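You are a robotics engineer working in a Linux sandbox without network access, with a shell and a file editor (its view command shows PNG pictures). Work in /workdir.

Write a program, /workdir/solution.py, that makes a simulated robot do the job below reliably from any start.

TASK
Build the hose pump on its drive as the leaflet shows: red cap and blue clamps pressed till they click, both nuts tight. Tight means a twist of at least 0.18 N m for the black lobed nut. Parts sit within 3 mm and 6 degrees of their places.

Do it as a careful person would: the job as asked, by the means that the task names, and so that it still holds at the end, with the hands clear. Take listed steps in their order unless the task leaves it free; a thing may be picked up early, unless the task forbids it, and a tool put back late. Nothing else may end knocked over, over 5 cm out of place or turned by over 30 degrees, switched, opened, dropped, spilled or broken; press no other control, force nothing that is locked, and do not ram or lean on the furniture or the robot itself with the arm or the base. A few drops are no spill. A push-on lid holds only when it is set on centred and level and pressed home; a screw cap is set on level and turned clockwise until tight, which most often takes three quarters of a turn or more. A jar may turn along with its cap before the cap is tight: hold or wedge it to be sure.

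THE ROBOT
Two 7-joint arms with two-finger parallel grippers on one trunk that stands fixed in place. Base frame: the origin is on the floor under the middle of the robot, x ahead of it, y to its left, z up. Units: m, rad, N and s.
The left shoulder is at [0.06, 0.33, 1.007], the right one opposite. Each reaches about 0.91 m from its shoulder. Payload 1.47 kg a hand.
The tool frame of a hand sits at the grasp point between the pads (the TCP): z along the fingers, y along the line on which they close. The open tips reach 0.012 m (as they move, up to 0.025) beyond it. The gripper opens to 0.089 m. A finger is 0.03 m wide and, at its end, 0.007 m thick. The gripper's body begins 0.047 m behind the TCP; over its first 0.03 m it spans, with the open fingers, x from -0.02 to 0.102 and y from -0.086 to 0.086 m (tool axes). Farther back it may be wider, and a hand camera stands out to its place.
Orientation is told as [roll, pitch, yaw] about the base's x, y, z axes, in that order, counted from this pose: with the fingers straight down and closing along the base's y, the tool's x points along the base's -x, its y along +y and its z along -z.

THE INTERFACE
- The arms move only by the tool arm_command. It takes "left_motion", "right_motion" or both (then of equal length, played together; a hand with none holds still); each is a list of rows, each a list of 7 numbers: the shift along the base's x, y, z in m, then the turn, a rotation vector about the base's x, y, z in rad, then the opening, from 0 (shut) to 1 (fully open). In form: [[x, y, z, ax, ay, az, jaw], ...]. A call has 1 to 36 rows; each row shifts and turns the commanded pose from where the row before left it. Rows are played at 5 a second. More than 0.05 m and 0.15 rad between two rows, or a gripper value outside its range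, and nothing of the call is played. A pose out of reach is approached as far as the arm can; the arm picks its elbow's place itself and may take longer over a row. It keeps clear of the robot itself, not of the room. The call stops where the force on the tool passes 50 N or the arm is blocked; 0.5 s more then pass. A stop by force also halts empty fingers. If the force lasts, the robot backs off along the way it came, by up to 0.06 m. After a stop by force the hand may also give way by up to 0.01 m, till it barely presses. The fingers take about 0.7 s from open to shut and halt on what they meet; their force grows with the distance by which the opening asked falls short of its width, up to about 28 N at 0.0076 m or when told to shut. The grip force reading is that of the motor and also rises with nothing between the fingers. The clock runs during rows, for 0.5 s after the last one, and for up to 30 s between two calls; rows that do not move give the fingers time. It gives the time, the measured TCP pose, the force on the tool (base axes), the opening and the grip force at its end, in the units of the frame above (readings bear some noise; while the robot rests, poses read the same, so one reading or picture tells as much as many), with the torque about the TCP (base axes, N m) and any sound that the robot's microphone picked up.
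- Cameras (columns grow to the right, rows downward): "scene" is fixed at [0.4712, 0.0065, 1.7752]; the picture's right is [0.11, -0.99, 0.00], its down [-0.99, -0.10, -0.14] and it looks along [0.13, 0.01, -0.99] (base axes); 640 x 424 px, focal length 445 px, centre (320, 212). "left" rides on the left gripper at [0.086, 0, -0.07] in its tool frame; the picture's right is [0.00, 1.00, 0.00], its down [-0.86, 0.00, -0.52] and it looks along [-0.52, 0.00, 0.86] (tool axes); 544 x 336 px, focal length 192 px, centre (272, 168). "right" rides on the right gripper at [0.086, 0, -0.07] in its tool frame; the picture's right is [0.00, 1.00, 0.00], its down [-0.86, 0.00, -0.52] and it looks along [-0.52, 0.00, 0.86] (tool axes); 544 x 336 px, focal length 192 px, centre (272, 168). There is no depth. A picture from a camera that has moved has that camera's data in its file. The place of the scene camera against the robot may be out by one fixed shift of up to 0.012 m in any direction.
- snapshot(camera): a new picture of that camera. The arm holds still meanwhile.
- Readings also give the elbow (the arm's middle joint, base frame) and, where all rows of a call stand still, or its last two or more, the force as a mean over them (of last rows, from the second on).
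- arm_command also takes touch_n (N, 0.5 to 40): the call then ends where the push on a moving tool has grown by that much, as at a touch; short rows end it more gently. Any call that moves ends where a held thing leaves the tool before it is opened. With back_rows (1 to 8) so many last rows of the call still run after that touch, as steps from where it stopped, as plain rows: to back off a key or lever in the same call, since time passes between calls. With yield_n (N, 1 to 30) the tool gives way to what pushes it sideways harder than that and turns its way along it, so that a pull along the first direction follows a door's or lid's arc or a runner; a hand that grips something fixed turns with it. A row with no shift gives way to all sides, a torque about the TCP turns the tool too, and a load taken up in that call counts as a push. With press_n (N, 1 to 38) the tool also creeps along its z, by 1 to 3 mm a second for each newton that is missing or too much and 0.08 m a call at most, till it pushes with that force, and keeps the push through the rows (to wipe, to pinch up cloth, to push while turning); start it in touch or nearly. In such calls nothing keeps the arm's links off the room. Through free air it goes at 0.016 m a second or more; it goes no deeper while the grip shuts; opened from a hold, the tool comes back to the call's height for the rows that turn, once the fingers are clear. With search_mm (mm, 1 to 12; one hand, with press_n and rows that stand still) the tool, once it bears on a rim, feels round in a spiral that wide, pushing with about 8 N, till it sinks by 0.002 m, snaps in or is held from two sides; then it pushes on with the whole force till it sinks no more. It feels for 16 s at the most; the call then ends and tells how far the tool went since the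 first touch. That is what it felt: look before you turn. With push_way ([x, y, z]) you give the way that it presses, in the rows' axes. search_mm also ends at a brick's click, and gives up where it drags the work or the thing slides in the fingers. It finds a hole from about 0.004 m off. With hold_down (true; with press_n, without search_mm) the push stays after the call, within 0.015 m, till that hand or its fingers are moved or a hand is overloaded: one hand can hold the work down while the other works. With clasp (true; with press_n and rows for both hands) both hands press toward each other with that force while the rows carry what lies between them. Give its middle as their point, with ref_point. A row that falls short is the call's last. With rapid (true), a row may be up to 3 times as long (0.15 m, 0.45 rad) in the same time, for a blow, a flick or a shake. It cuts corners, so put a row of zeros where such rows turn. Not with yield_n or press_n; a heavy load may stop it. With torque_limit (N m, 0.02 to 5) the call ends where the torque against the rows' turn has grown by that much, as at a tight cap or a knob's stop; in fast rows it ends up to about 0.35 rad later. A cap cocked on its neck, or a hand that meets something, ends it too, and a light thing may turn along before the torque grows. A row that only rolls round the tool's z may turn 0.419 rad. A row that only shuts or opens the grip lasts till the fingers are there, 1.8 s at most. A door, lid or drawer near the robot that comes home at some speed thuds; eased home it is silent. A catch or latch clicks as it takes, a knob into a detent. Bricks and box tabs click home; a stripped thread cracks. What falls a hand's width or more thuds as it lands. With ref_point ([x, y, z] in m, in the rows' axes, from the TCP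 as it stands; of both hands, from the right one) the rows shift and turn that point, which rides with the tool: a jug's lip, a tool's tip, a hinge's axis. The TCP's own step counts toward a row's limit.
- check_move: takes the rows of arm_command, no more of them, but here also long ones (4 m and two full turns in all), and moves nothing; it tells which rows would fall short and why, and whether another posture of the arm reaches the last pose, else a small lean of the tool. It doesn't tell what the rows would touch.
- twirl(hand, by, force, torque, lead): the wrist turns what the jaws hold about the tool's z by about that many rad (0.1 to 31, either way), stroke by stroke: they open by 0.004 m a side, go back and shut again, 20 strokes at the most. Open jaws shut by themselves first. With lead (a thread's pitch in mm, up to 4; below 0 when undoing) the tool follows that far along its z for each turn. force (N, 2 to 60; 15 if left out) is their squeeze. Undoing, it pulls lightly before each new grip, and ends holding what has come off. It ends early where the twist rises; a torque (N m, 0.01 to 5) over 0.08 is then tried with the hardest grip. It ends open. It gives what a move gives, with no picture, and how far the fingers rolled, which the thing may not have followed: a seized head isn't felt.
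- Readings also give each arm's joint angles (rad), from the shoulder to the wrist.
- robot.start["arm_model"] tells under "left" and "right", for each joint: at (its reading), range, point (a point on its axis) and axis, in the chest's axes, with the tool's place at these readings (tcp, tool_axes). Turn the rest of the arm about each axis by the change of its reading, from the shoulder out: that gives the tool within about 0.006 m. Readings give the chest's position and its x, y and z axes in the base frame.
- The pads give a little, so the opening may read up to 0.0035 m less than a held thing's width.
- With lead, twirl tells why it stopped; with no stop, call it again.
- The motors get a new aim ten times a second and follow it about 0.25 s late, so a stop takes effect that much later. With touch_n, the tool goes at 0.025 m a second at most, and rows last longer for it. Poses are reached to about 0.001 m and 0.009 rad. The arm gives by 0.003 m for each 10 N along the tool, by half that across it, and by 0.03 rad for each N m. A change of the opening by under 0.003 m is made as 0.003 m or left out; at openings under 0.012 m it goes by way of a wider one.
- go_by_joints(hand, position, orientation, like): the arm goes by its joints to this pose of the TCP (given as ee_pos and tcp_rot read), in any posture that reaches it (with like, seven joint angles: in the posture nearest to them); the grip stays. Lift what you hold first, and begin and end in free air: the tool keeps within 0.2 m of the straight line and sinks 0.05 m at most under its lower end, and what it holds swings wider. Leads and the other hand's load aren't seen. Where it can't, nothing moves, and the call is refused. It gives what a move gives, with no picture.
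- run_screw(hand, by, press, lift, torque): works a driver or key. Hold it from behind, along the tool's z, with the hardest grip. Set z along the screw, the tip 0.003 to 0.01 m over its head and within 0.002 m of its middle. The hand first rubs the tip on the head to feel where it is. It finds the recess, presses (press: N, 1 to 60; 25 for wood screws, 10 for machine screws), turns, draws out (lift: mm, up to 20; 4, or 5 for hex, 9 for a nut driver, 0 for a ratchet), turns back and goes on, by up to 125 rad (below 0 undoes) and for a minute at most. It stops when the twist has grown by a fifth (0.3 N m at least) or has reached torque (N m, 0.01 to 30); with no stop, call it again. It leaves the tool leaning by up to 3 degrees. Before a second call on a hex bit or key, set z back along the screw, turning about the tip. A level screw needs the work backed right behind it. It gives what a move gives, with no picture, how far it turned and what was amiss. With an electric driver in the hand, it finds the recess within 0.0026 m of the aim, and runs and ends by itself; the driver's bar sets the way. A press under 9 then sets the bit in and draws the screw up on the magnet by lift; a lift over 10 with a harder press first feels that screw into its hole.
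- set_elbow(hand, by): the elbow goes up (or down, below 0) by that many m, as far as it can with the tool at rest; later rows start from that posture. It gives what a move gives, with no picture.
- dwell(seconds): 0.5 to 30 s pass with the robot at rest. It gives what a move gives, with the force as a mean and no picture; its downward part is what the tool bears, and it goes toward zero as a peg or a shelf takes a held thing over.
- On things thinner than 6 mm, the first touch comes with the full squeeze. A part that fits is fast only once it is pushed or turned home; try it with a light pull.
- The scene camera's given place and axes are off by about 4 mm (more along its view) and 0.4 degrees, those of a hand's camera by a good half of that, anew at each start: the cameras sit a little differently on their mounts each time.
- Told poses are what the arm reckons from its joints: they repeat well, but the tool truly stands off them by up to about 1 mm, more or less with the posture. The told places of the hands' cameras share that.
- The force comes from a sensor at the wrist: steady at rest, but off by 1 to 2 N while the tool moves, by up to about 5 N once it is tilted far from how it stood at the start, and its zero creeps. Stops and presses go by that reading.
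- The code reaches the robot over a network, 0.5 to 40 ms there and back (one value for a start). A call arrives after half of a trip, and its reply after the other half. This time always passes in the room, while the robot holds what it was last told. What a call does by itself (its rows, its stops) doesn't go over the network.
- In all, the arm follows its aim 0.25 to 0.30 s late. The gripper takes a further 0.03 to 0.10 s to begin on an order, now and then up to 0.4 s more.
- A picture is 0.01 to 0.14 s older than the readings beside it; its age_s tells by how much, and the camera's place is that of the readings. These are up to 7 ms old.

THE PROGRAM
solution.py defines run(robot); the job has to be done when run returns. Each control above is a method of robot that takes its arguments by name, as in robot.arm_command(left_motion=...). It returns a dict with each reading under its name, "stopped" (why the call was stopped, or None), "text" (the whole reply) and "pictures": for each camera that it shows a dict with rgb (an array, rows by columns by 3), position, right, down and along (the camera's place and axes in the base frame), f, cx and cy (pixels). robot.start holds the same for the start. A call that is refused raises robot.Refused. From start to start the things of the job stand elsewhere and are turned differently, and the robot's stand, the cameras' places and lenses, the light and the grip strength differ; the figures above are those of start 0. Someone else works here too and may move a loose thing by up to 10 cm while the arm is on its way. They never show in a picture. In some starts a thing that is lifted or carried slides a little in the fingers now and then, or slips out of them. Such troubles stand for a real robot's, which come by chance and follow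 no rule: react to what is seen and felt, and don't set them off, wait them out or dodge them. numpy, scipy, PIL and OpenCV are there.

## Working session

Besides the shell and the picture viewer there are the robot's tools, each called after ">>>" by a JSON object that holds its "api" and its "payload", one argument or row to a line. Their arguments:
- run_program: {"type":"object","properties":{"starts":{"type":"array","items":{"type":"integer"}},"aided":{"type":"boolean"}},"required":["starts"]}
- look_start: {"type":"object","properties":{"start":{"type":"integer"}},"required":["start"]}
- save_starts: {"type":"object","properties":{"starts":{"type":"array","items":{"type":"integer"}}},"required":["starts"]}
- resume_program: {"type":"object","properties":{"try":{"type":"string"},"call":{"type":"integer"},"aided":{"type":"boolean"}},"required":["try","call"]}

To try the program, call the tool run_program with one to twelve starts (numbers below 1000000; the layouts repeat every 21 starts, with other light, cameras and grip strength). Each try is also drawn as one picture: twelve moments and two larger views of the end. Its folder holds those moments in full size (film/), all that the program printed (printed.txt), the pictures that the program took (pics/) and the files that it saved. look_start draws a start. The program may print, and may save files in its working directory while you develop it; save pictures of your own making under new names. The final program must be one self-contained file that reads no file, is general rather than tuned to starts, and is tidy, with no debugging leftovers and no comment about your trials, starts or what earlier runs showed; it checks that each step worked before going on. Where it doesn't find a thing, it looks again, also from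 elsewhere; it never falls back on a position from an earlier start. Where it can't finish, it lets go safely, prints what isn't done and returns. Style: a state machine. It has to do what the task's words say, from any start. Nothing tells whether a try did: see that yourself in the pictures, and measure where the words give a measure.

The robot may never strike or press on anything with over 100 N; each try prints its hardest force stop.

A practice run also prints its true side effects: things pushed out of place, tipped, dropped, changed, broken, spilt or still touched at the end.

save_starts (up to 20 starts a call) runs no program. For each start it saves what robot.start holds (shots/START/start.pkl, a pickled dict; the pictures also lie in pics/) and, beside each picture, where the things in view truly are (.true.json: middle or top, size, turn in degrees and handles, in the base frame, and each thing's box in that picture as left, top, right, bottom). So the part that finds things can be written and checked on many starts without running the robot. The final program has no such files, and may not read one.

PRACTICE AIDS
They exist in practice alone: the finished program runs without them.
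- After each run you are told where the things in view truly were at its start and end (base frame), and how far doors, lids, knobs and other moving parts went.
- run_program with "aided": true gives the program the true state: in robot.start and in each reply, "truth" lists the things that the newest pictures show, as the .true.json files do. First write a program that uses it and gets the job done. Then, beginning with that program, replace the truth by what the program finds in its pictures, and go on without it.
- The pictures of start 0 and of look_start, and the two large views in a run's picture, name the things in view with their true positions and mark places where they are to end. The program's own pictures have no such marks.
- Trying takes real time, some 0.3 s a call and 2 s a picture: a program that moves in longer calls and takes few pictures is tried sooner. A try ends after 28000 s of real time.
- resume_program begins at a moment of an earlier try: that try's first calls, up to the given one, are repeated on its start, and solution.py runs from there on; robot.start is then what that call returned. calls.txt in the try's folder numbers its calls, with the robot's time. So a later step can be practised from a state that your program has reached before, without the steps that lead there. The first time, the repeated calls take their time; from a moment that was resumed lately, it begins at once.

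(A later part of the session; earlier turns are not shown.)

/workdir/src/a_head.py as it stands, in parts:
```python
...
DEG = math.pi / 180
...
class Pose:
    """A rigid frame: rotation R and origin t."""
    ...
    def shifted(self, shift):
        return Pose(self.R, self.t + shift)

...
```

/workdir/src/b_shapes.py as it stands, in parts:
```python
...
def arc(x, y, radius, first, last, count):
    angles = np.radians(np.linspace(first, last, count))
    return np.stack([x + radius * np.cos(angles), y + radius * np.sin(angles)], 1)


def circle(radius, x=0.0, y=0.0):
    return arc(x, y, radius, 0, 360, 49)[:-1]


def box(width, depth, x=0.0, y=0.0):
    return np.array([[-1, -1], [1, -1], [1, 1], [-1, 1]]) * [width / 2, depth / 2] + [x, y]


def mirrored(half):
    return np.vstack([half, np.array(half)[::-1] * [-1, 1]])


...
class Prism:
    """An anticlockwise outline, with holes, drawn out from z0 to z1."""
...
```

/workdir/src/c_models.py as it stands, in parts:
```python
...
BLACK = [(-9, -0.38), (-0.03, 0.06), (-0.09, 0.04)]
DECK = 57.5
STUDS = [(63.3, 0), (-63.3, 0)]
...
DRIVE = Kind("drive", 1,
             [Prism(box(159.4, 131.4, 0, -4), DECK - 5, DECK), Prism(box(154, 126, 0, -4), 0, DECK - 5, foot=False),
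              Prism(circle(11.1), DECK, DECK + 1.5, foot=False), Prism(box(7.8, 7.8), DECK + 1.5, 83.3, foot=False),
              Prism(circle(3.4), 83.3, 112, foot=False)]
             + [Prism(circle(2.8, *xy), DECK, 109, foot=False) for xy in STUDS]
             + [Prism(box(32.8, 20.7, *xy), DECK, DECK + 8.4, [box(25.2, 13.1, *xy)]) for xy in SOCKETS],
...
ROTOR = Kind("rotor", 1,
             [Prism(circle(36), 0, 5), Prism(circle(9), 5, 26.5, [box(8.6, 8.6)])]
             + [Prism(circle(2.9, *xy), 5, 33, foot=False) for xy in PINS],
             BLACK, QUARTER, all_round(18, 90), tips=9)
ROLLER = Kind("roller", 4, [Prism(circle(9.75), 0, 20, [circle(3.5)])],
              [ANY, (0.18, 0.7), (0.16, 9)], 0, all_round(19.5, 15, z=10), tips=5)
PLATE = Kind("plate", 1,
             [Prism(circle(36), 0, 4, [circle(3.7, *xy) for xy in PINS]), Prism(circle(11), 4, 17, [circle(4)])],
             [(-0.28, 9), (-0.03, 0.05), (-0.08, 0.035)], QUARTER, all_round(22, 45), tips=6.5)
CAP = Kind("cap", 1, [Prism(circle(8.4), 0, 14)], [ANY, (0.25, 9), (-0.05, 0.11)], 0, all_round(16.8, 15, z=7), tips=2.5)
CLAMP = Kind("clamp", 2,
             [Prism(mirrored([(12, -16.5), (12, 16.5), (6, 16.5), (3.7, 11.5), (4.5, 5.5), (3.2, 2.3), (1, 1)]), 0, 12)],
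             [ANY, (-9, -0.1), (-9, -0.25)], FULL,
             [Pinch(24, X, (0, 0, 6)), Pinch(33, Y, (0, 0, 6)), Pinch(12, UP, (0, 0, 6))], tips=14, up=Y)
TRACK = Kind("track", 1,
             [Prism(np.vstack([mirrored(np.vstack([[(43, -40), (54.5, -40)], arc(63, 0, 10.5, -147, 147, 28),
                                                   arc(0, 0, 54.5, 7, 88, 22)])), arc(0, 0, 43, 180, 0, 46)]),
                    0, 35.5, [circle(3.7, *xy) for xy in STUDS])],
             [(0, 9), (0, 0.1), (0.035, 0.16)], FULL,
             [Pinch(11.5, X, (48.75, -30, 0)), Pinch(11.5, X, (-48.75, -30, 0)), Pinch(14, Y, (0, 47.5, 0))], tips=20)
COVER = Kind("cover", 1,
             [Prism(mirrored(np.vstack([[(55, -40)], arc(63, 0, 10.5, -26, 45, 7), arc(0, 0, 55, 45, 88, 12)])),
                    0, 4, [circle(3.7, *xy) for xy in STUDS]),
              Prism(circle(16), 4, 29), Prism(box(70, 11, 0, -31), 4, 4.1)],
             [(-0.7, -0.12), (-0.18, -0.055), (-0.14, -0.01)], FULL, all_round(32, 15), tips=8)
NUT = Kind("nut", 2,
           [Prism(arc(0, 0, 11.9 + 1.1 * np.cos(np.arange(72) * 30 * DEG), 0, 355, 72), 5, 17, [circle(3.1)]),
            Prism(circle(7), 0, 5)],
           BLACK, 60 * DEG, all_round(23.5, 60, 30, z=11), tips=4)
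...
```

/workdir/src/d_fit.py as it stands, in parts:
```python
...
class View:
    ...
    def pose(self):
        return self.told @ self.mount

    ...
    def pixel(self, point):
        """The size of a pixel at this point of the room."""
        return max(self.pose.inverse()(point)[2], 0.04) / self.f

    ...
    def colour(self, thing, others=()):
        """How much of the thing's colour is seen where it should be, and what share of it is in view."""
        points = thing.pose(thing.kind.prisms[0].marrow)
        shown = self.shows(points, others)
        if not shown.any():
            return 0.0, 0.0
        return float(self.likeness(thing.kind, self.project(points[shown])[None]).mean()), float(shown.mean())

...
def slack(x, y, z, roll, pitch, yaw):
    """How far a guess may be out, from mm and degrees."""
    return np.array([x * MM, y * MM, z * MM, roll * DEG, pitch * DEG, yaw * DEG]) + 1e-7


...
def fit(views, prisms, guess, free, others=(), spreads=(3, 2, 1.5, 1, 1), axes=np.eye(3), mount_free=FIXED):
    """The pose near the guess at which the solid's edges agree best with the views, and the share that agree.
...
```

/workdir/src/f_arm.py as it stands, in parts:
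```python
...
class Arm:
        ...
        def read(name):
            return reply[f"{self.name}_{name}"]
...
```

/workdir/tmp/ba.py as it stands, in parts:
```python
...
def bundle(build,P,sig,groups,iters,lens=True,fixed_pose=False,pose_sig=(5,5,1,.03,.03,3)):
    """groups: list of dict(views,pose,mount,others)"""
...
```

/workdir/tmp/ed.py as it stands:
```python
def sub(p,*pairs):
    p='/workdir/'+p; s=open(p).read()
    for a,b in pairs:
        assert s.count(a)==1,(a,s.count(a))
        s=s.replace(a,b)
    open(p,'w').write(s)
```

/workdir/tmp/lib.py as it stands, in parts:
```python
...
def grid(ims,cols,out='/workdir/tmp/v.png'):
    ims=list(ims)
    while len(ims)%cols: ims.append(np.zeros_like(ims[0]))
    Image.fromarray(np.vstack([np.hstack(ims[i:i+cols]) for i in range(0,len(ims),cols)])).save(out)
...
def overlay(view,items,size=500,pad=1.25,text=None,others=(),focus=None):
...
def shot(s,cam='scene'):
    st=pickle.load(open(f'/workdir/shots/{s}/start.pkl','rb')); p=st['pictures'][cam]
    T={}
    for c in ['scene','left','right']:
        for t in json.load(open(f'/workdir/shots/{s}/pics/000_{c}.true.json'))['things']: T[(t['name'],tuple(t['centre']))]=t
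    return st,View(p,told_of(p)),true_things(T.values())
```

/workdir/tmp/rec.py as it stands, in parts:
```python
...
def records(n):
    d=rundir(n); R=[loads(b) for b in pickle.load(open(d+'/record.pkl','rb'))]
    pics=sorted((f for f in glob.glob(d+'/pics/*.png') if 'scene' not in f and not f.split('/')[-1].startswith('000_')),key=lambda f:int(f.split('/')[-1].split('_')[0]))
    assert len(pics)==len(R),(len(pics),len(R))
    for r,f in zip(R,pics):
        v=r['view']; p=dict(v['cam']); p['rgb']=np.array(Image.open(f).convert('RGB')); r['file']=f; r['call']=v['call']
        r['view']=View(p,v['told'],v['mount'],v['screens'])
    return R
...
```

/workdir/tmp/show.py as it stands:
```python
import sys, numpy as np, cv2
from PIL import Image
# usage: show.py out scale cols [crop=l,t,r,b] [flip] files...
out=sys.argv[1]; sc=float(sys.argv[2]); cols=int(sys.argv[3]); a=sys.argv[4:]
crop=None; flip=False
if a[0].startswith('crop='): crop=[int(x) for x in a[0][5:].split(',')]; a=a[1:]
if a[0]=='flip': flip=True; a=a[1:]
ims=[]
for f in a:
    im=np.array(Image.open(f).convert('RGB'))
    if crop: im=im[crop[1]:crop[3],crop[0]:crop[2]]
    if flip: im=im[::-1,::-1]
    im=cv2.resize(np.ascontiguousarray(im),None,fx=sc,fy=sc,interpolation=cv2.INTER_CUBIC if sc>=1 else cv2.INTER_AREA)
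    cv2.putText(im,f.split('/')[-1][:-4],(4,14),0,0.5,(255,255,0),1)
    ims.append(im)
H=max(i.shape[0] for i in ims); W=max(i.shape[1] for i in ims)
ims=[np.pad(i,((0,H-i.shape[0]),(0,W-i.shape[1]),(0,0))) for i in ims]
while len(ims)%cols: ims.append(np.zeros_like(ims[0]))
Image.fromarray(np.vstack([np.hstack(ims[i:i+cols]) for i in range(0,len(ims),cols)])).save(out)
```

```bash
cd /workdir; awk '/approach cap/{f=1} f' runs/014_start10/printed.txt | sed 's/stopped in row \([0-9]*\) (\(left\|right\) hand): the force on the tool changed.*/TOUCH \1/' | cut -c1-220 | grep -v "^      drive" | head -120
```

```text
#24 call 186 t=322 approach cap (547.2 -70.7 740.0 y-1.2) left tilt 0 twist -7 -> seat
      refine (547.4 -72.0 740.3 y-4.3) 0.68 [[ 0.18 -0.25  0.26] [-0.   -0.    0.35]]
#25 call 190 t=328 grasp 
   [192] 331s l 5 {'touch_n': 6} p=[548.  -71.8 768.3] F=[-0.1 -0.1  0.2] w=33.1 
#26 call 195 t=335 align 
      hold [[-1.43 -0.05  2.25] [-0.53  4.56  0.34]]0.50 [[-2.49  0.32  2.91] [ 0.87 -0.01  0.03]]0.62 [[-2.01 -0.07  2.87] [-0.18  3.91 -0.02]]0.52
      hold [[-1.94 -0.31  2.06] [-0.53  4.76  0.36]]0.48 [[-2.89 -0.41  3.13] [-0.39  4.42 -0.01]]0.53
      hold [[-2.18 -0.22  1.96] [-0.55  4.77  0.36]]0.50 [[-3.18 -0.28  2.98] [-0.35  3.84 -0.12]]0.52
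#27 call 204 t=347 insert 
      off seat [[ 0.27  0.01 14.71] [-0.28 -0.02  0.17]]
   [205] 350s l 16 {'touch_n': 5} p=[674.3 190.4 873. ] F=[ 0.1 -0.3  1. ] w=16.3 TOUCH 16
      off seat [[ 0.77 -0.29  1.51] [-0.24  0.08  0.17]]
      off seat [[ 0.77 -0.29  1.51] [-0.24  0.08  0.17]]
#28 call 205 t=350 press 
   [209] 356s l 8 {'touch_n': 3} p=[673.8 190.8 882.7] F=[ 0.2 -0.3  0.5] w=0.0 TOUCH 7
   [210] 360s l 15 {'press_n': 36} p=[674.2 190.7 881. ] F=[-18.    5.6  35.1] w=0.0 heard: snap
#29 call 210 t=360 let_go 
#31 call 212 t=362 approach clamp (463.5 91.3 740.0 y-86.6) left tilt 0 twist 34 -> (460.0 50.0 740.0 y-120.0)
      refine (461.2 94.2 740.5 y-88.7) 0.72 [[ 0.8  -0.01  0.52] [-0.   -0.    0.02]]
#32 call 216 t=368 grasp 
   [218] 371s l 4 {'touch_n': 6} p=[461.4  93.9 767.2] F=[ 0.2 -0.5  0.4] w=40.0 
#33 call 221 t=374 set_down 
      hold [[-1.86  0.15  1.02] [-0.34  1.35 -0.26]]0.50 [[-1.95  0.1   0.91] [0.34 0.63 0.41]]0.54
   [225] 383s l 12 {'touch_n': 3} p=[461.9  49.6 767.1] F=[ 0.2 -0.3  0.8] w=23.9 TOUCH 12
#35 call 227 t=386 approach clamp (460.8 50.0 740.0 y-120.0) right tilt 60 twist 108 -> (454.0 50.0 756.5 y90.0)
   [229] 393s l go_by_joints  p=[ 196.7  706.  1007.4] F=[ 0.  -0.2  0.3] w=40.5 
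      refine (460.5 49.7 738.7 y-119.4) 0.74 [[-0.01 -0.16 -1.32] [-0.   -0.   -0.93]]
#37 call 235 t=408 approach clamp (460.5 49.7 738.7 y-119.4) left tilt 0 twist 6 -> (460.0 50.0 740.0 y-120.0)
      refine (461.5 50.0 740.3 y-119.8) 0.75 [[ 0.87 -0.49  1.58] [-0.   -0.    0.16]]
#38 call 241 t=428 grasp 
   [243] 431s l 5 {'touch_n': 6} p=[461.1  50.1 766.7] F=[-0.3 -0.3  0.4] w=40.5 
#39 call 246 t=434 set_down 
      hold [[-1.3   0.29  0.37] [-0.12  1.5  -0.05]]0.56 [[-1.2   0.12  0.25] [0.12 0.84 0.12]]0.55
   [250] 442s l 12 {'touch_n': 3} p=[460.7  49.2 767. ] F=[ 0.1 -0.5  0.7] w=23.9 TOUCH 11
#41 call 252 t=445 approach clamp (460.1 49.4 740.0 y-120.0) right tilt 60 twist 108 -> (454.0 50.0 756.5 y90.0)
   [254] 452s l go_by_joints  p=[ 197.   705.2 1006.8] F=[-0.1 -0.7  0.3] w=40.5 
      refine (459.9 48.7 738.5 y-119.8) 0.73 [[-0.34 -0.28 -1.53] [-0.    0.   -1.66]]
#43 call 260 t=467 approach clamp (459.9 48.7 738.5 y-119.8) left tilt 0 twist 5 -> (460.0 50.0 740.0 y-120.0)
      refine (461.3 49.1 740.5 y-120.1) 0.73 [[ 1.14 -0.56  2.07] [-0.    0.   -0.05]]
#44 call 266 t=486 grasp 
   [268] 490s l 4 {'touch_n': 6} p=[460.6  49.1 767.8] F=[ 0.  -0.4  0.4] w=40.5 
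#45 call 271 t=492 set_down 
      hold [[-0.8   0.36 -0.12] [-0.1   2.1  -0.21]]0.53 [[-1.18  0.15  0.19] [0.37 1.81 0.38]]0.54
   [275] 500s l 12 {'touch_n': 3} p=[461.8  50.4 767.9] F=[ 0.1 -0.4  0.5] w=23.9 TOUCH 11
#47 call 277 t=503 approach clamp (461.1 50.3 740.0 y-120.0) right tilt 60 twist 108 -> (454.0 50.0 756.5 y90.0)
   [279] 510s l go_by_joints  p=[ 197.   705.9 1006.8] F=[ 0.2 -0.2  0.2] w=40.5 
      refine (461.4 50.1 739.2 y-120.0) 0.73 [[ 0.21 -0.28 -0.81] [-0.   -0.   -0.82]]
#48 call 285 t=524 grasp 
   [287] 528s r 5 {'touch_n': 6} p=[477.2  41.4 765.9] F=[-0.1  0.   0.1] w=39.6 
#49 call 290 t=531 set_down 
      hold [[ 1.5  -0.12 -0.79] [ 0.12 -0.01 -0.95]]0.69 [[0.34 0.13 0.76] [-0.1  -2.16  0.48]]0.68
   [295] 546s r 12 {'touch_n': 3} p=[480.8  50.5 774.3] F=[0.  0.  0.6] w=23.9 TOUCH 12
#51 call 297 t=549 approach clamp (454.7 50.3 756.5 y90.0) left tilt 0 twist 35 -> seat
   [299] 559s r go_by_joints  p=[ 197.3 -705.8 1007. ] F=[-0.1  0.   0.4] w=40.5 
      refine (454.7 50.9 757.7 y91.2) 0.70 [[ 0.7  -0.24  1.19] [ 0.  -0.   1.4]]
#52 call 303 t=567 grasp 
   [305] 570s l 6 {'touch_n': 6} p=[461.   50.9 780. ] F=[-0.1 -0.2  0.3] w=40.5 
#53 call 308 t=573 align 
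      hold [[-2.11  0.    2.04] [-0.24  1.43  0.59]]0.50 [[-2.46 -0.16  2.36] [0.02 0.43 1.34]]0.65 [[-2.46  0.    2.5 ] [0.26 1.25 0.52]]0.61
      hold [[-1.56 -0.14  2.  ] [-0.23  1.29  0.9 ]]0.50 [[-1.12 -0.03  1.46] [-0.39  0.46  1.36]]0.54
      hold [[-1.65 -0.24  1.97] [-0.23  1.29  0.86]]0.50 [[-1.76 -0.34  2.08] [0.15 0.82 1.37]]0.55
#54 call 317 t=584 insert 
      off seat [[-0.3 -0.4 12.8] [-0.01  0.54 -0.32]]
   [318] 588s l 15 {'touch_n': 5} p=[715.6 140.5 839.5] F=[-0.4 -0.1  0.9] w=23.9 TOUCH 15
      off seat [[ 0.5 -0.3  2.1] [-0.01  0.54 -0.32]]
      off seat [[ 0.5 -0.3  2.1] [-0.01  0.54 -0.32]]
#55 call 318 t=588 press 
   [322] 594s l 8 {'touch_n': 3} p=[715.7 140.5 856.4] F=[-0.2 -0.2  0.1] w=0.0 TOUCH 7
   [323] 598s l 15 {'press_n': 36} p=[716.1 140.1 855. ] F=[-17.7   5.6  36.5] w=0.0 heard: snap
#56 call 323 t=598 let_go 
#58 call 325 t=600 approach clamp (546.0 226.6 740.0 y-42.2) left tilt 30 twist 60 -> (490.0 240.0 740.0 y-30.0)
      refine (543.7 223.4 739.8 y-42.9) 0.38 [[-0.26  0.1  -0.21] [-0.   -0.    1.28]]
#59 call 330 t=611 grasp 
   [332] 614s l 5 {'touch_n': 6} p=[540.4 220.1 771.3] F=[ 0.4 -0.9 -0.8] w=40.0 
#60 call 335 t=617 set_down 
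      hold [[-0.86 -0.07  0.69] [0.26 1.51 0.02]]0.59 [[-0.12 -0.17 -0.11] [-0.28 -0.23 -0.08]]0.68
   [339] 628s l 12 {'touch_n': 3} p=[488.5 236.1 771.3] F=[ 0.2 -1.  -0.4] w=23.9 TOUCH 11
#62 call 341 t=631 approach clamp (490.4 240.0 740.0 y-30.0) left tilt 60 twist -110 -> (487.0 234.8 756.5 y150.0)
      refine (491.2 243.3 738.8 y-30.0) 0.67 [[ 0.1   0.85 -1.17] [ 0.   -0.    0.49]]
#64 call 347 t=646 approach clamp (491.2 243.3 738.8 y-30.0) left tilt 0 twist 71 -> (490.0 240.0 740.0 y-30.0)
      refine (491.5 241.4 741.1 y-29.9) 0.74 [[0.79 1.41 2.24] [-0.   -0.   -0.21]]
#65 call 351 t=656 grasp 
   [353] 659s l 5 {'touch_n': 6} p=[491.3 241.6 767.3] F=[-0.2 -0.5  0. ] w=40.5 
#66 call 356 t=662 set_down 
      hold [[-2.38  0.02  2.2 ] [-0.75 -1.27 -0.58]]0.62 [[-2.43 -0.16  2.23] [-0.54 -0.9   0.05]]0.63
   [360] 670s l 12 {'touch_n': 3} p=[490.8 240.  767.4] F=[-0.5 -0.6  0.7] w=23.9 TOUCH 11
#68 call 362 t=673 approach clamp (490.6 240.1 740.0 y-30.0) left tilt 60 twist -110 -> (487.0 234.8 756.5 y150.0)
      refine (490.3 241.5 738.4 y-29.9) 0.68 [[-0.13  0.28 -1.59] [ 0.   -0.    0.54]]
#70 call 368 t=687 approach clamp (490.3 241.5 738.4 y-29.9) left tilt 0 twist 72 -> (490.0 240.0 740.0 y-30.0)
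      refine (490.7 240.1 741.0 y-30.0) 0.74 [[0.84 1.52 2.58] [ 0.   -0.    0.18]]
#71 call 372 t=697 grasp 
   [374] 700s l 5 {'touch_n': 6} p=[490.4 239.6 767.1] F=[-0.5 -0.5  0. ] w=40.5 
#72 call 377 t=703 set_down 
      hold [[-2.88 -0.16  2.44] [-0.53 -1.72  0.18]]0.62 [[-2.15 -0.38  1.77] [-0.78  0.14  1.77]]0.63
   [381] 710s l 12 {'touch_n': 3} p=[490.3 239.4 767.1] F=[-0.5 -0.6  0.7] w=23.9 TOUCH 11
#74 call 383 t=713 approach clamp (490.4 239.8 740.0 y-30.0) left tilt 60 twist -110 -> (487.0 234.8 756.5 y150.0)
      refine (490.6 241.8 739.0 y-30.0) 0.71 [[-0.44 -0.66 -1.04] [ 0.   -0.    0.39]]
#75 call 389 t=728 grasp 
   [391] 731s l 5 {'touch_n': 6} p=[499.8 257.3 766.3] F=[-1.2  0.4  2.1] w=40.5 
#76 call 394 t=734 set_down 
      hold [[0.09 0.02 0.28] [ 0.33 -2.44 -0.39]]0.64 [[-0.88 -0.1   1.16] [ 0.31 -2.03 -0.19]]0.76
   [399] 750s l 12 {'touch_n': 3} p=[501.9 258.8 775.8] F=[-0.8 -0.1  1.3] w=23.9 TOUCH 10
#78 call 401 t=753 approach clamp (488.1 235.1 756.5 y150.0) left tilt 0 twist -18 -> seat
      refine (487.9 234.5 757.4 y149.2) 0.68 [[ 0.81 -0.46  0.9 ] [-0.    0.   -0.25]]
#79 call 405 t=759 grasp 
   [407] 763s l 7 {'touch_n': 6} p=[491.1 239.7 779.4] F=[-0.6 -0.7  0.2] w=28.1 
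#80 call 410 t=766 align 
      hold [[-1.14  0.06  0.4 ] [-0.23  0.01 -0.03]]0.63 [[-0.98  0.02  0.29] [-0.33 -0.36 -1.13]]0.74 [[-1.76  0.04  1.  ] [-0.39  0.03 -1.09]]0.76
      hold [[-0.49  0.18  0.46] [-0.24  0.02  0.11]]0.63 [[-0.44  0.34  0.5 ] [-0.18  0.35 -0.19]]0.63
      hold [[-0.5  -0.1   0.44] [-0.22  0.01 -0.05]]0.63 [[-0.36  0.36  0.33] [-0.72  0.38 -0.19]]0.66
#81 call 419 t=777 insert 
      off seat [[ 0.07 -0.11 12.8 ] [-0.3   0.01 -0.18]]
   [420] 779s l 15 {'touch_n': 5} p=[657.3 130.  844.5] F=[-0.9 -0.8 -0.1] w=12.0 TOUCH 10
      off seat [[ 0.17 -0.01  7.2 ] [-0.3   0.01 -0.18]]
   [421] 782s l 5 {'press_n': 12, 'search_mm': 3} p=[656.4 129.8 838.6] F=[-1.  -0.9  1.4] w=12.0 the left tool went since the first touch: [-0.0007, -0.0001, -0.0059] | stopped in row 5 (left hand): it sank and bears ag
      off seat [[-0.73 -0.21  1.3 ] [-0.46  0.21  0.4 ]]
#82 call 421 t=782 press 
   [425] 788s l 8 {'touch_n': 3} p=[657.2 129.5 856.9] F=[-0.4 -0.8  0.9] w=0.0 TOUCH 7
   [426] 792s l 15 {'press_n': 36} p=[658.6 128.7 855.5] F=[-15.8   4.3  36.3] w=0.0 heard: snap
#83 call 426 t=792 let_go 
```

View /workdir/runs/014_start10/film.png

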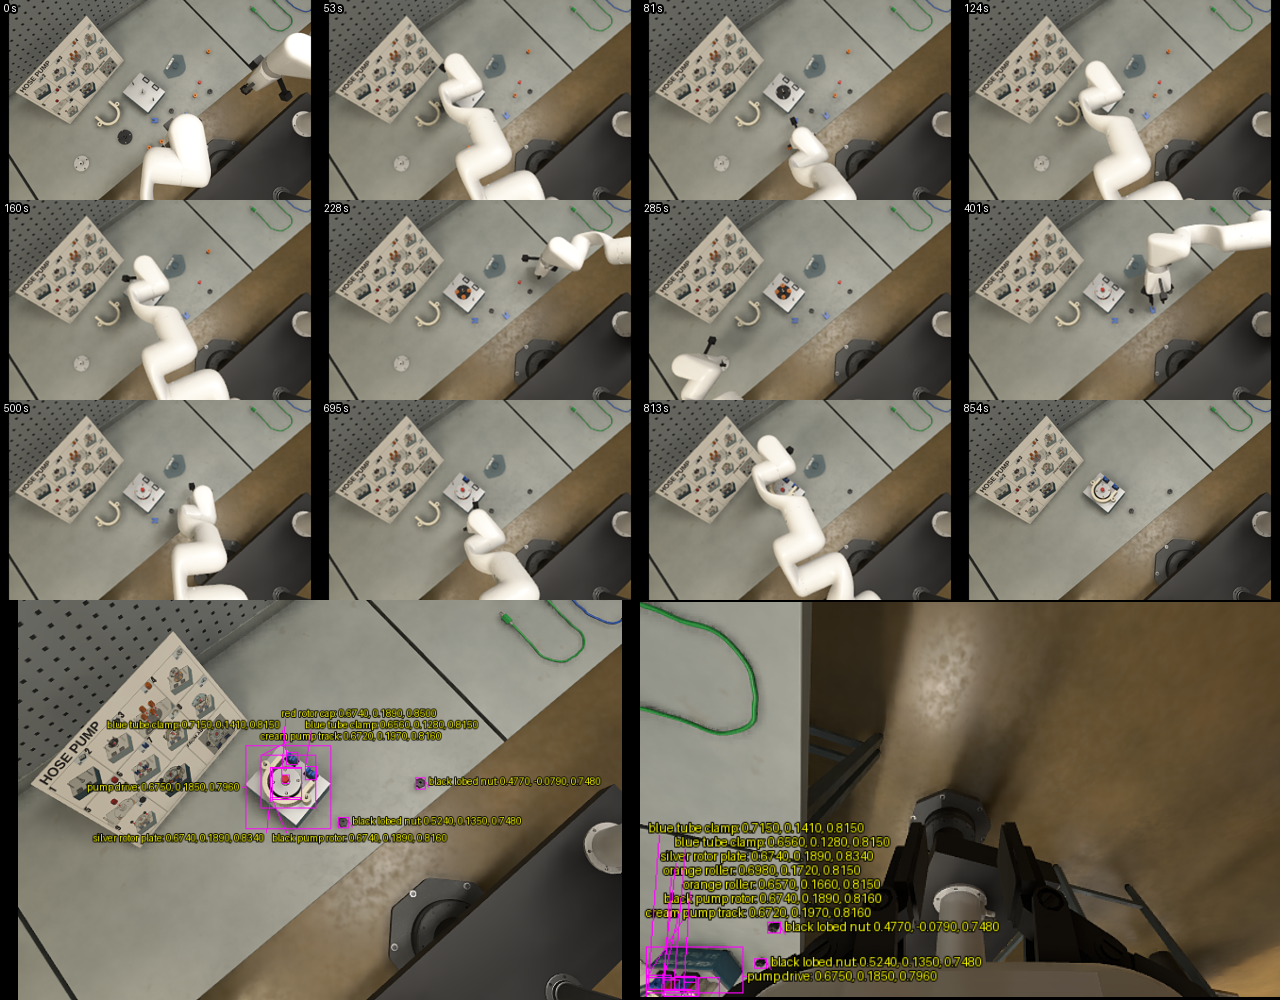

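```bash
cd /workdir; python - <<'EOF'
exec(open('tmp/ed.py').read())
sub('src/c_models.py',("DECK = 57.5","DECK = 58"),("DECK + 1.5, 83.3","DECK + 1.5, 83.8"),("83.3, 112,","83.8, 112.5,"),("DECK, 109,","DECK, 109.5,"))
EOF
cat > tmp/ba2.py <<'EOF'
exec(open('/workdir/tmp/ba.py').read())
def groups_for(kind,runs=(13,14),far=True):
    G_=[]
    _,GG=pickle.load(open('/workdir/tmp/ba1.pkl','rb'))
    for g in GG if far else ():
        st,_,T=shot(g[0]%21); R=records((12,g[0]))[3:23]; m=Pose(*g[3:])
        for r in R: r['view'].mount=m
        d=[t for t in T if t.kind is DRIVE][0]; off=g[2]-d.pose.t
        for t in T:
            if t.kind is not kind: continue
            others=[o.solid for o in T if o is not t]
            vs=[r['view'] for r in R if r['view'].colour(t,others)[1]>0.6 and r['view'].pixel(t.middle)<0.0013]
            if len(vs)>=3: G_.append(dict(name=g[0],views=vs,pose=t.pose.shifted(off),mount=m,others=others,fixmount=True))
    for n in runs:
        R=records(n)
        for i,r in enumerate(R):
            if r['state']=='approach' and r['thing'].kind is kind and r['arm']=='left' and (i+1==len(R) or R[i+1]['state']!='approach') and r['thing'].pose.lean<.1:
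                j=i
                while R[j-1]['state']=='approach' and R[j-1]['arm']=='left' and i-j<1: j-=1
                t=r['thing']; vs=[q['view'] for q in R[j:i+1]]
                p=fit(vs,*t.solid,slack(8,8,1,0,0,5),(),(8,5,3,2,1.5,1))[0]
                G_.append(dict(name=(n,i),views=vs,pose=p,mount=vs[0].mount,others=[o.solid for o in r['things'] if o is not t],fixmount=True))
    return G_
def track(p): return [Prism(np.vstack([mirrored(np.vstack([[(p['li'], -p['ll']), (p['lo'], -p['ll'])], arc(p['ex'], 0, p['er'], -147, 147, 28), arc(0, 0, p['ro'], 7, 88, 22)])), arc(0, 0, p['ri'], 180, 0, 46)[1:-1]]),0,p['h'],[circle(p['hr'],s*p['hx'],0) for s in (1,-1)])]
def cover(p): return [Prism(mirrored(np.vstack([[(p['lo'], -p['ll'])], arc(p['ex'], 0, p['er'], -26, 45, 7), arc(0, 0, p['ro'], 45, 88, 12)])),0,p['h'],[circle(p['hr'],s*p['hx'],0) for s in (1,-1)]),Prism(circle(p['dr']),p['h'],p['dz']),Prism(box(p['lw'],p['ld'],0,p['ly']),p['h'],p['h']+.1)]
def pins(r): return arc(0,0,r,45,315,4)
M=dict(
 rotor=(ROTOR,lambda p:[Prism(circle(p['r']),0,p['h']),Prism(circle(p['hr']),p['h'],p['hz'],[box(8.6,8.6)])]+[Prism(circle(p['pr'],*xy),p['h'],p['pz'],foot=False) for xy in pins(p['pc'])],dict(r=36,h=5,hr=9,hz=26,pr=2.9,pz=33,pc=29)),
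 roller=(ROLLER,lambda p:[Prism(circle(p['r']),0,p['h'],[circle(p['hr'])])],dict(r=9.75,h=20,hr=3.5)),
 plate=(PLATE,lambda p:[Prism(circle(p['r']),0,p['h'],[circle(p['pr'],*xy) for xy in pins(p['pc'])]),Prism(circle(p['hr']),p['h'],p['hz'],[circle(p['ir'])])],dict(r=36,h=4,pr=3.7,pc=29,hr=11,hz=17,ir=4)),
 cap=(CAP,lambda p:[Prism(circle(p['r']),0,p['h'])],dict(r=8.4,h=14)),
 clamp=(CLAMP,lambda p:[Prism(mirrored([(p['w'],-p['l']),(p['w'],p['l']),(p['a'],p['l']),(p['b'],p['by']),(p['c'],p['cy']),(p['d'],p['dy']),(1,p['ey'])]),0,p['h'])],dict(w=12,l=16.5,a=6,b=3.7,by=11.5,c=4.5,cy=5.5,d=3.2,dy=2.3,ey=1,h=12)),
 track=(TRACK,track,dict(li=43,lo=54.5,ll=40,ex=63.3,er=10.5,ro=54.5,ri=43,h=35.5,hr=3.7,hx=63.3)),
 cover=(COVER,cover,dict(lo=55,ll=40,ex=63.3,er=10.5,ro=55,h=4,hr=3.7,hx=63.3,dr=17,dz=29,lw=70,ld=11,ly=-31)),
 nut=(NUT,lambda p:[Prism(arc(0,0,p['r']+p['a']*np.cos(np.arange(72)*30*DEG),0,355,72),p['z'],p['h'],[circle(p['hr'])]),Prism(circle(p['nr']),0,p['z'])],dict(r=11.9,a=1.1,z=5,h=17,hr=3.1,nr=7)))
if __name__=='__main__':
  import io,contextlib
  for name in sys.argv[1:]:
    kind,build,P=M[name]; G_=groups_for(kind); b=io.StringIO()
    with contextlib.redirect_stdout(b): P=bundle(build,P,{k:1 for k in P},G_,[2,1.5,1.2,1,1,0.8],pose_sig=(3,3,.7,.1,.1,3))
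    L=b.getvalue().split('\n'); print(name,len(G_),sum(len(g['views']) for g in G_),L[5][11:],'\n  ',L[6],flush=True)
    g=G_[-1]; grid([overlay(v,[(build(P),g['pose'])],400,1.15) for v in g['views'][-2:]],2,f'/workdir/tmp/p_{name}.png')
EOF
export OMP_NUM_THREADS=1; python tmp/ba2.py rotor roller plate cap > tmp/o1.txt 2>&1 & python tmp/ba2.py clamp track cover nut > tmp/o2.txt 2>&1; wait; cat tmp/o1.txt tmp/o2.txt; python tmp/show.py tmp/v.png 1 2 tmp/p_{rotor,roller,plate,cap,clamp,track,cover,nut}.png
```

```text
Traceback (most recent call last):
  File "/workdir/tmp/ba2.py", line 39, in <module>
    kind,build,P=M[name]; G_=groups_for(kind); b=io.StringIO()
                             ~~~~~~~~~~^^^^^^
  File "/workdir/tmp/ba2.py", line 15, in groups_for
    R=records(n)
  File "<string>", line 14, in records
AssertionError: (99, 98)
Traceback (most recent call last):
  File "/workdir/tmp/ba2.py", line 39, in <module>
    kind,build,P=M[name]; G_=groups_for(kind); b=io.StringIO()
                             ~~~~~~~~~~^^^^^^
  File "/workdir/tmp/ba2.py", line 15, in groups_for
    R=records(n)
  File "<string>", line 14, in records
AssertionError: (99, 98)Traceback (most recent call last):
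  File "/workdir/tmp/show.py", line 10, in <module>
    im=np.array(Image.open(f).convert('RGB'))
                ~~~~~~~~~~^^^
    fp = builtins.open(filename, "rb")
FileNotFoundError: [Errno 2] No such file or directory: 'tmp/p_rotor.png'
```

View /workdir/tmp/v.png

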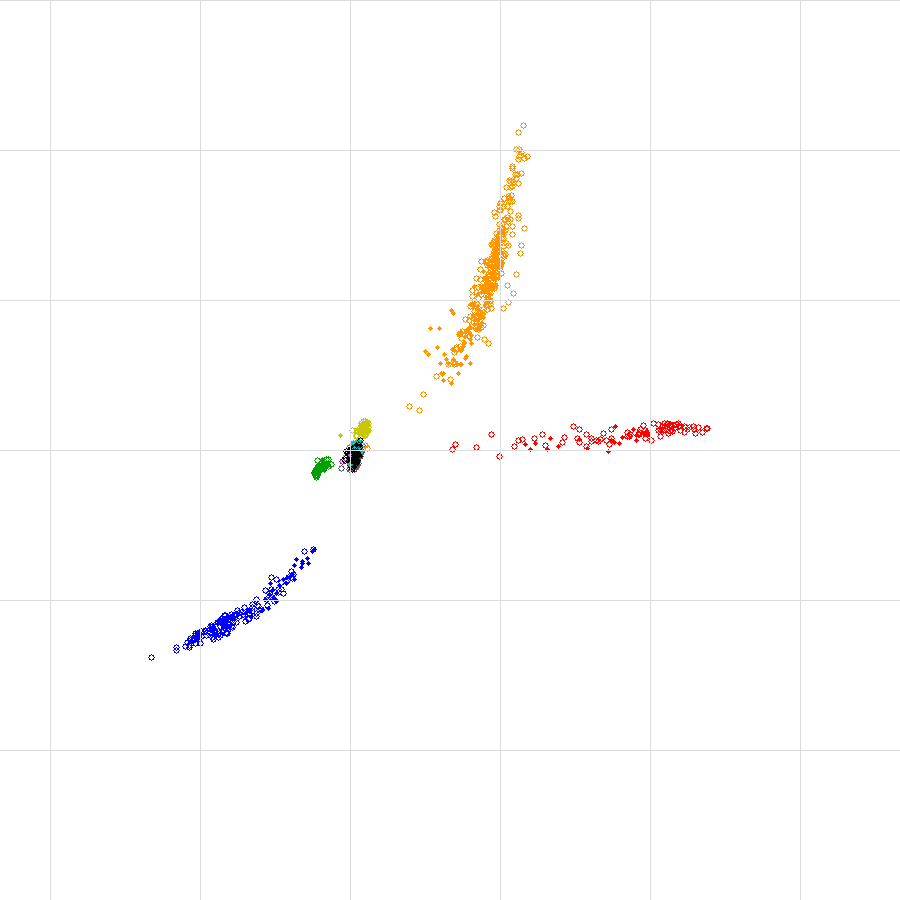

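```bash
cd /workdir; sed -i 's/    assert len(pics)==len(R),(len(pics),len(R))/    assert 0<=len(pics)-len(R)<=3,(len(pics),len(R)); pics=pics[len(pics)-len(R):]/' tmp/rec.py
export OMP_NUM_THREADS=1; python tmp/ba2.py rotor roller plate cap > tmp/o1.txt 2>&1 & python tmp/ba2.py clamp track cover nut > tmp/o2.txt 2>&1; wait; cat tmp/o1.txt tmp/o2.txt; python tmp/show.py tmp/v.png 1 2 tmp/p_{rotor,roller,plate,cap,clamp,track,cover,nut}.png
```

```text
rotor 5 23 rms 0.439 support 0.65 bias 0.036 
   r=36.20(0.05) h=5.19(0.25) hr=8.75(0.05) hz=26.44(0.23) pr=2.50(0.03) pz=33.43(0.22) pc=29.17(0.04)
roller 14 68 rms 0.271 support 0.82 bias 0.003 
   r=9.71(0.02) h=19.14(0.12) hr=3.27(0.06)
plate 2 7 rms 0.343 support 0.70 bias 0.032 
   r=35.66(0.09) h=3.52(0.41) pr=3.57(0.12) pc=29.21(0.10) hr=11.04(0.08) hz=15.05(0.36) ir=3.62(0.14)
cap 6 27 rms 0.376 support 0.77 bias -0.353 
   r=8.04(0.04) h=12.43(0.25)
clamp 14 55 rms 0.322 support 0.73 bias 0.032 
   w=11.93(0.03) l=16.36(0.03) a=6.00(0.11) b=3.69(0.08) by=11.29(0.28) c=4.25(0.09) cy=5.11(0.45) d=3.10(0.22) dy=2.32(0.26) ey=1.36(0.13) h=11.20(0.12)
track 3 10 rms 0.305 support 0.77 bias 0.161 
   li=43.46(0.09) lo=55.42(0.09) ll=40.01(0.08) ex=63.62(0.08) er=10.70(0.04) ro=55.02(0.06) ri=43.28(0.06) h=35.12(0.12) hr=3.55(0.09) hx=63.30(0.10)
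cover 3 14 rms 0.375 support 0.71 bias -0.045 
   lo=55.51(0.18) ll=39.55(0.09) ex=63.32(0.49) er=11.18(0.40) ro=55.12(0.11) h=5.08(0.29) hr=3.48(0.09) hx=63.32(0.14) dr=16.94(0.05) dz=27.73(0.28) lw=70.45(0.26) ld=11.70(0.18) ly=-30.73(0.07)
nut 4 18 rms 0.330 support 0.81 bias -0.064 
   r=11.75(0.05) a=0.72(0.06) z=5.58(0.41) h=15.91(0.35) hr=2.49(0.14) nr=7.06(0.65)
```

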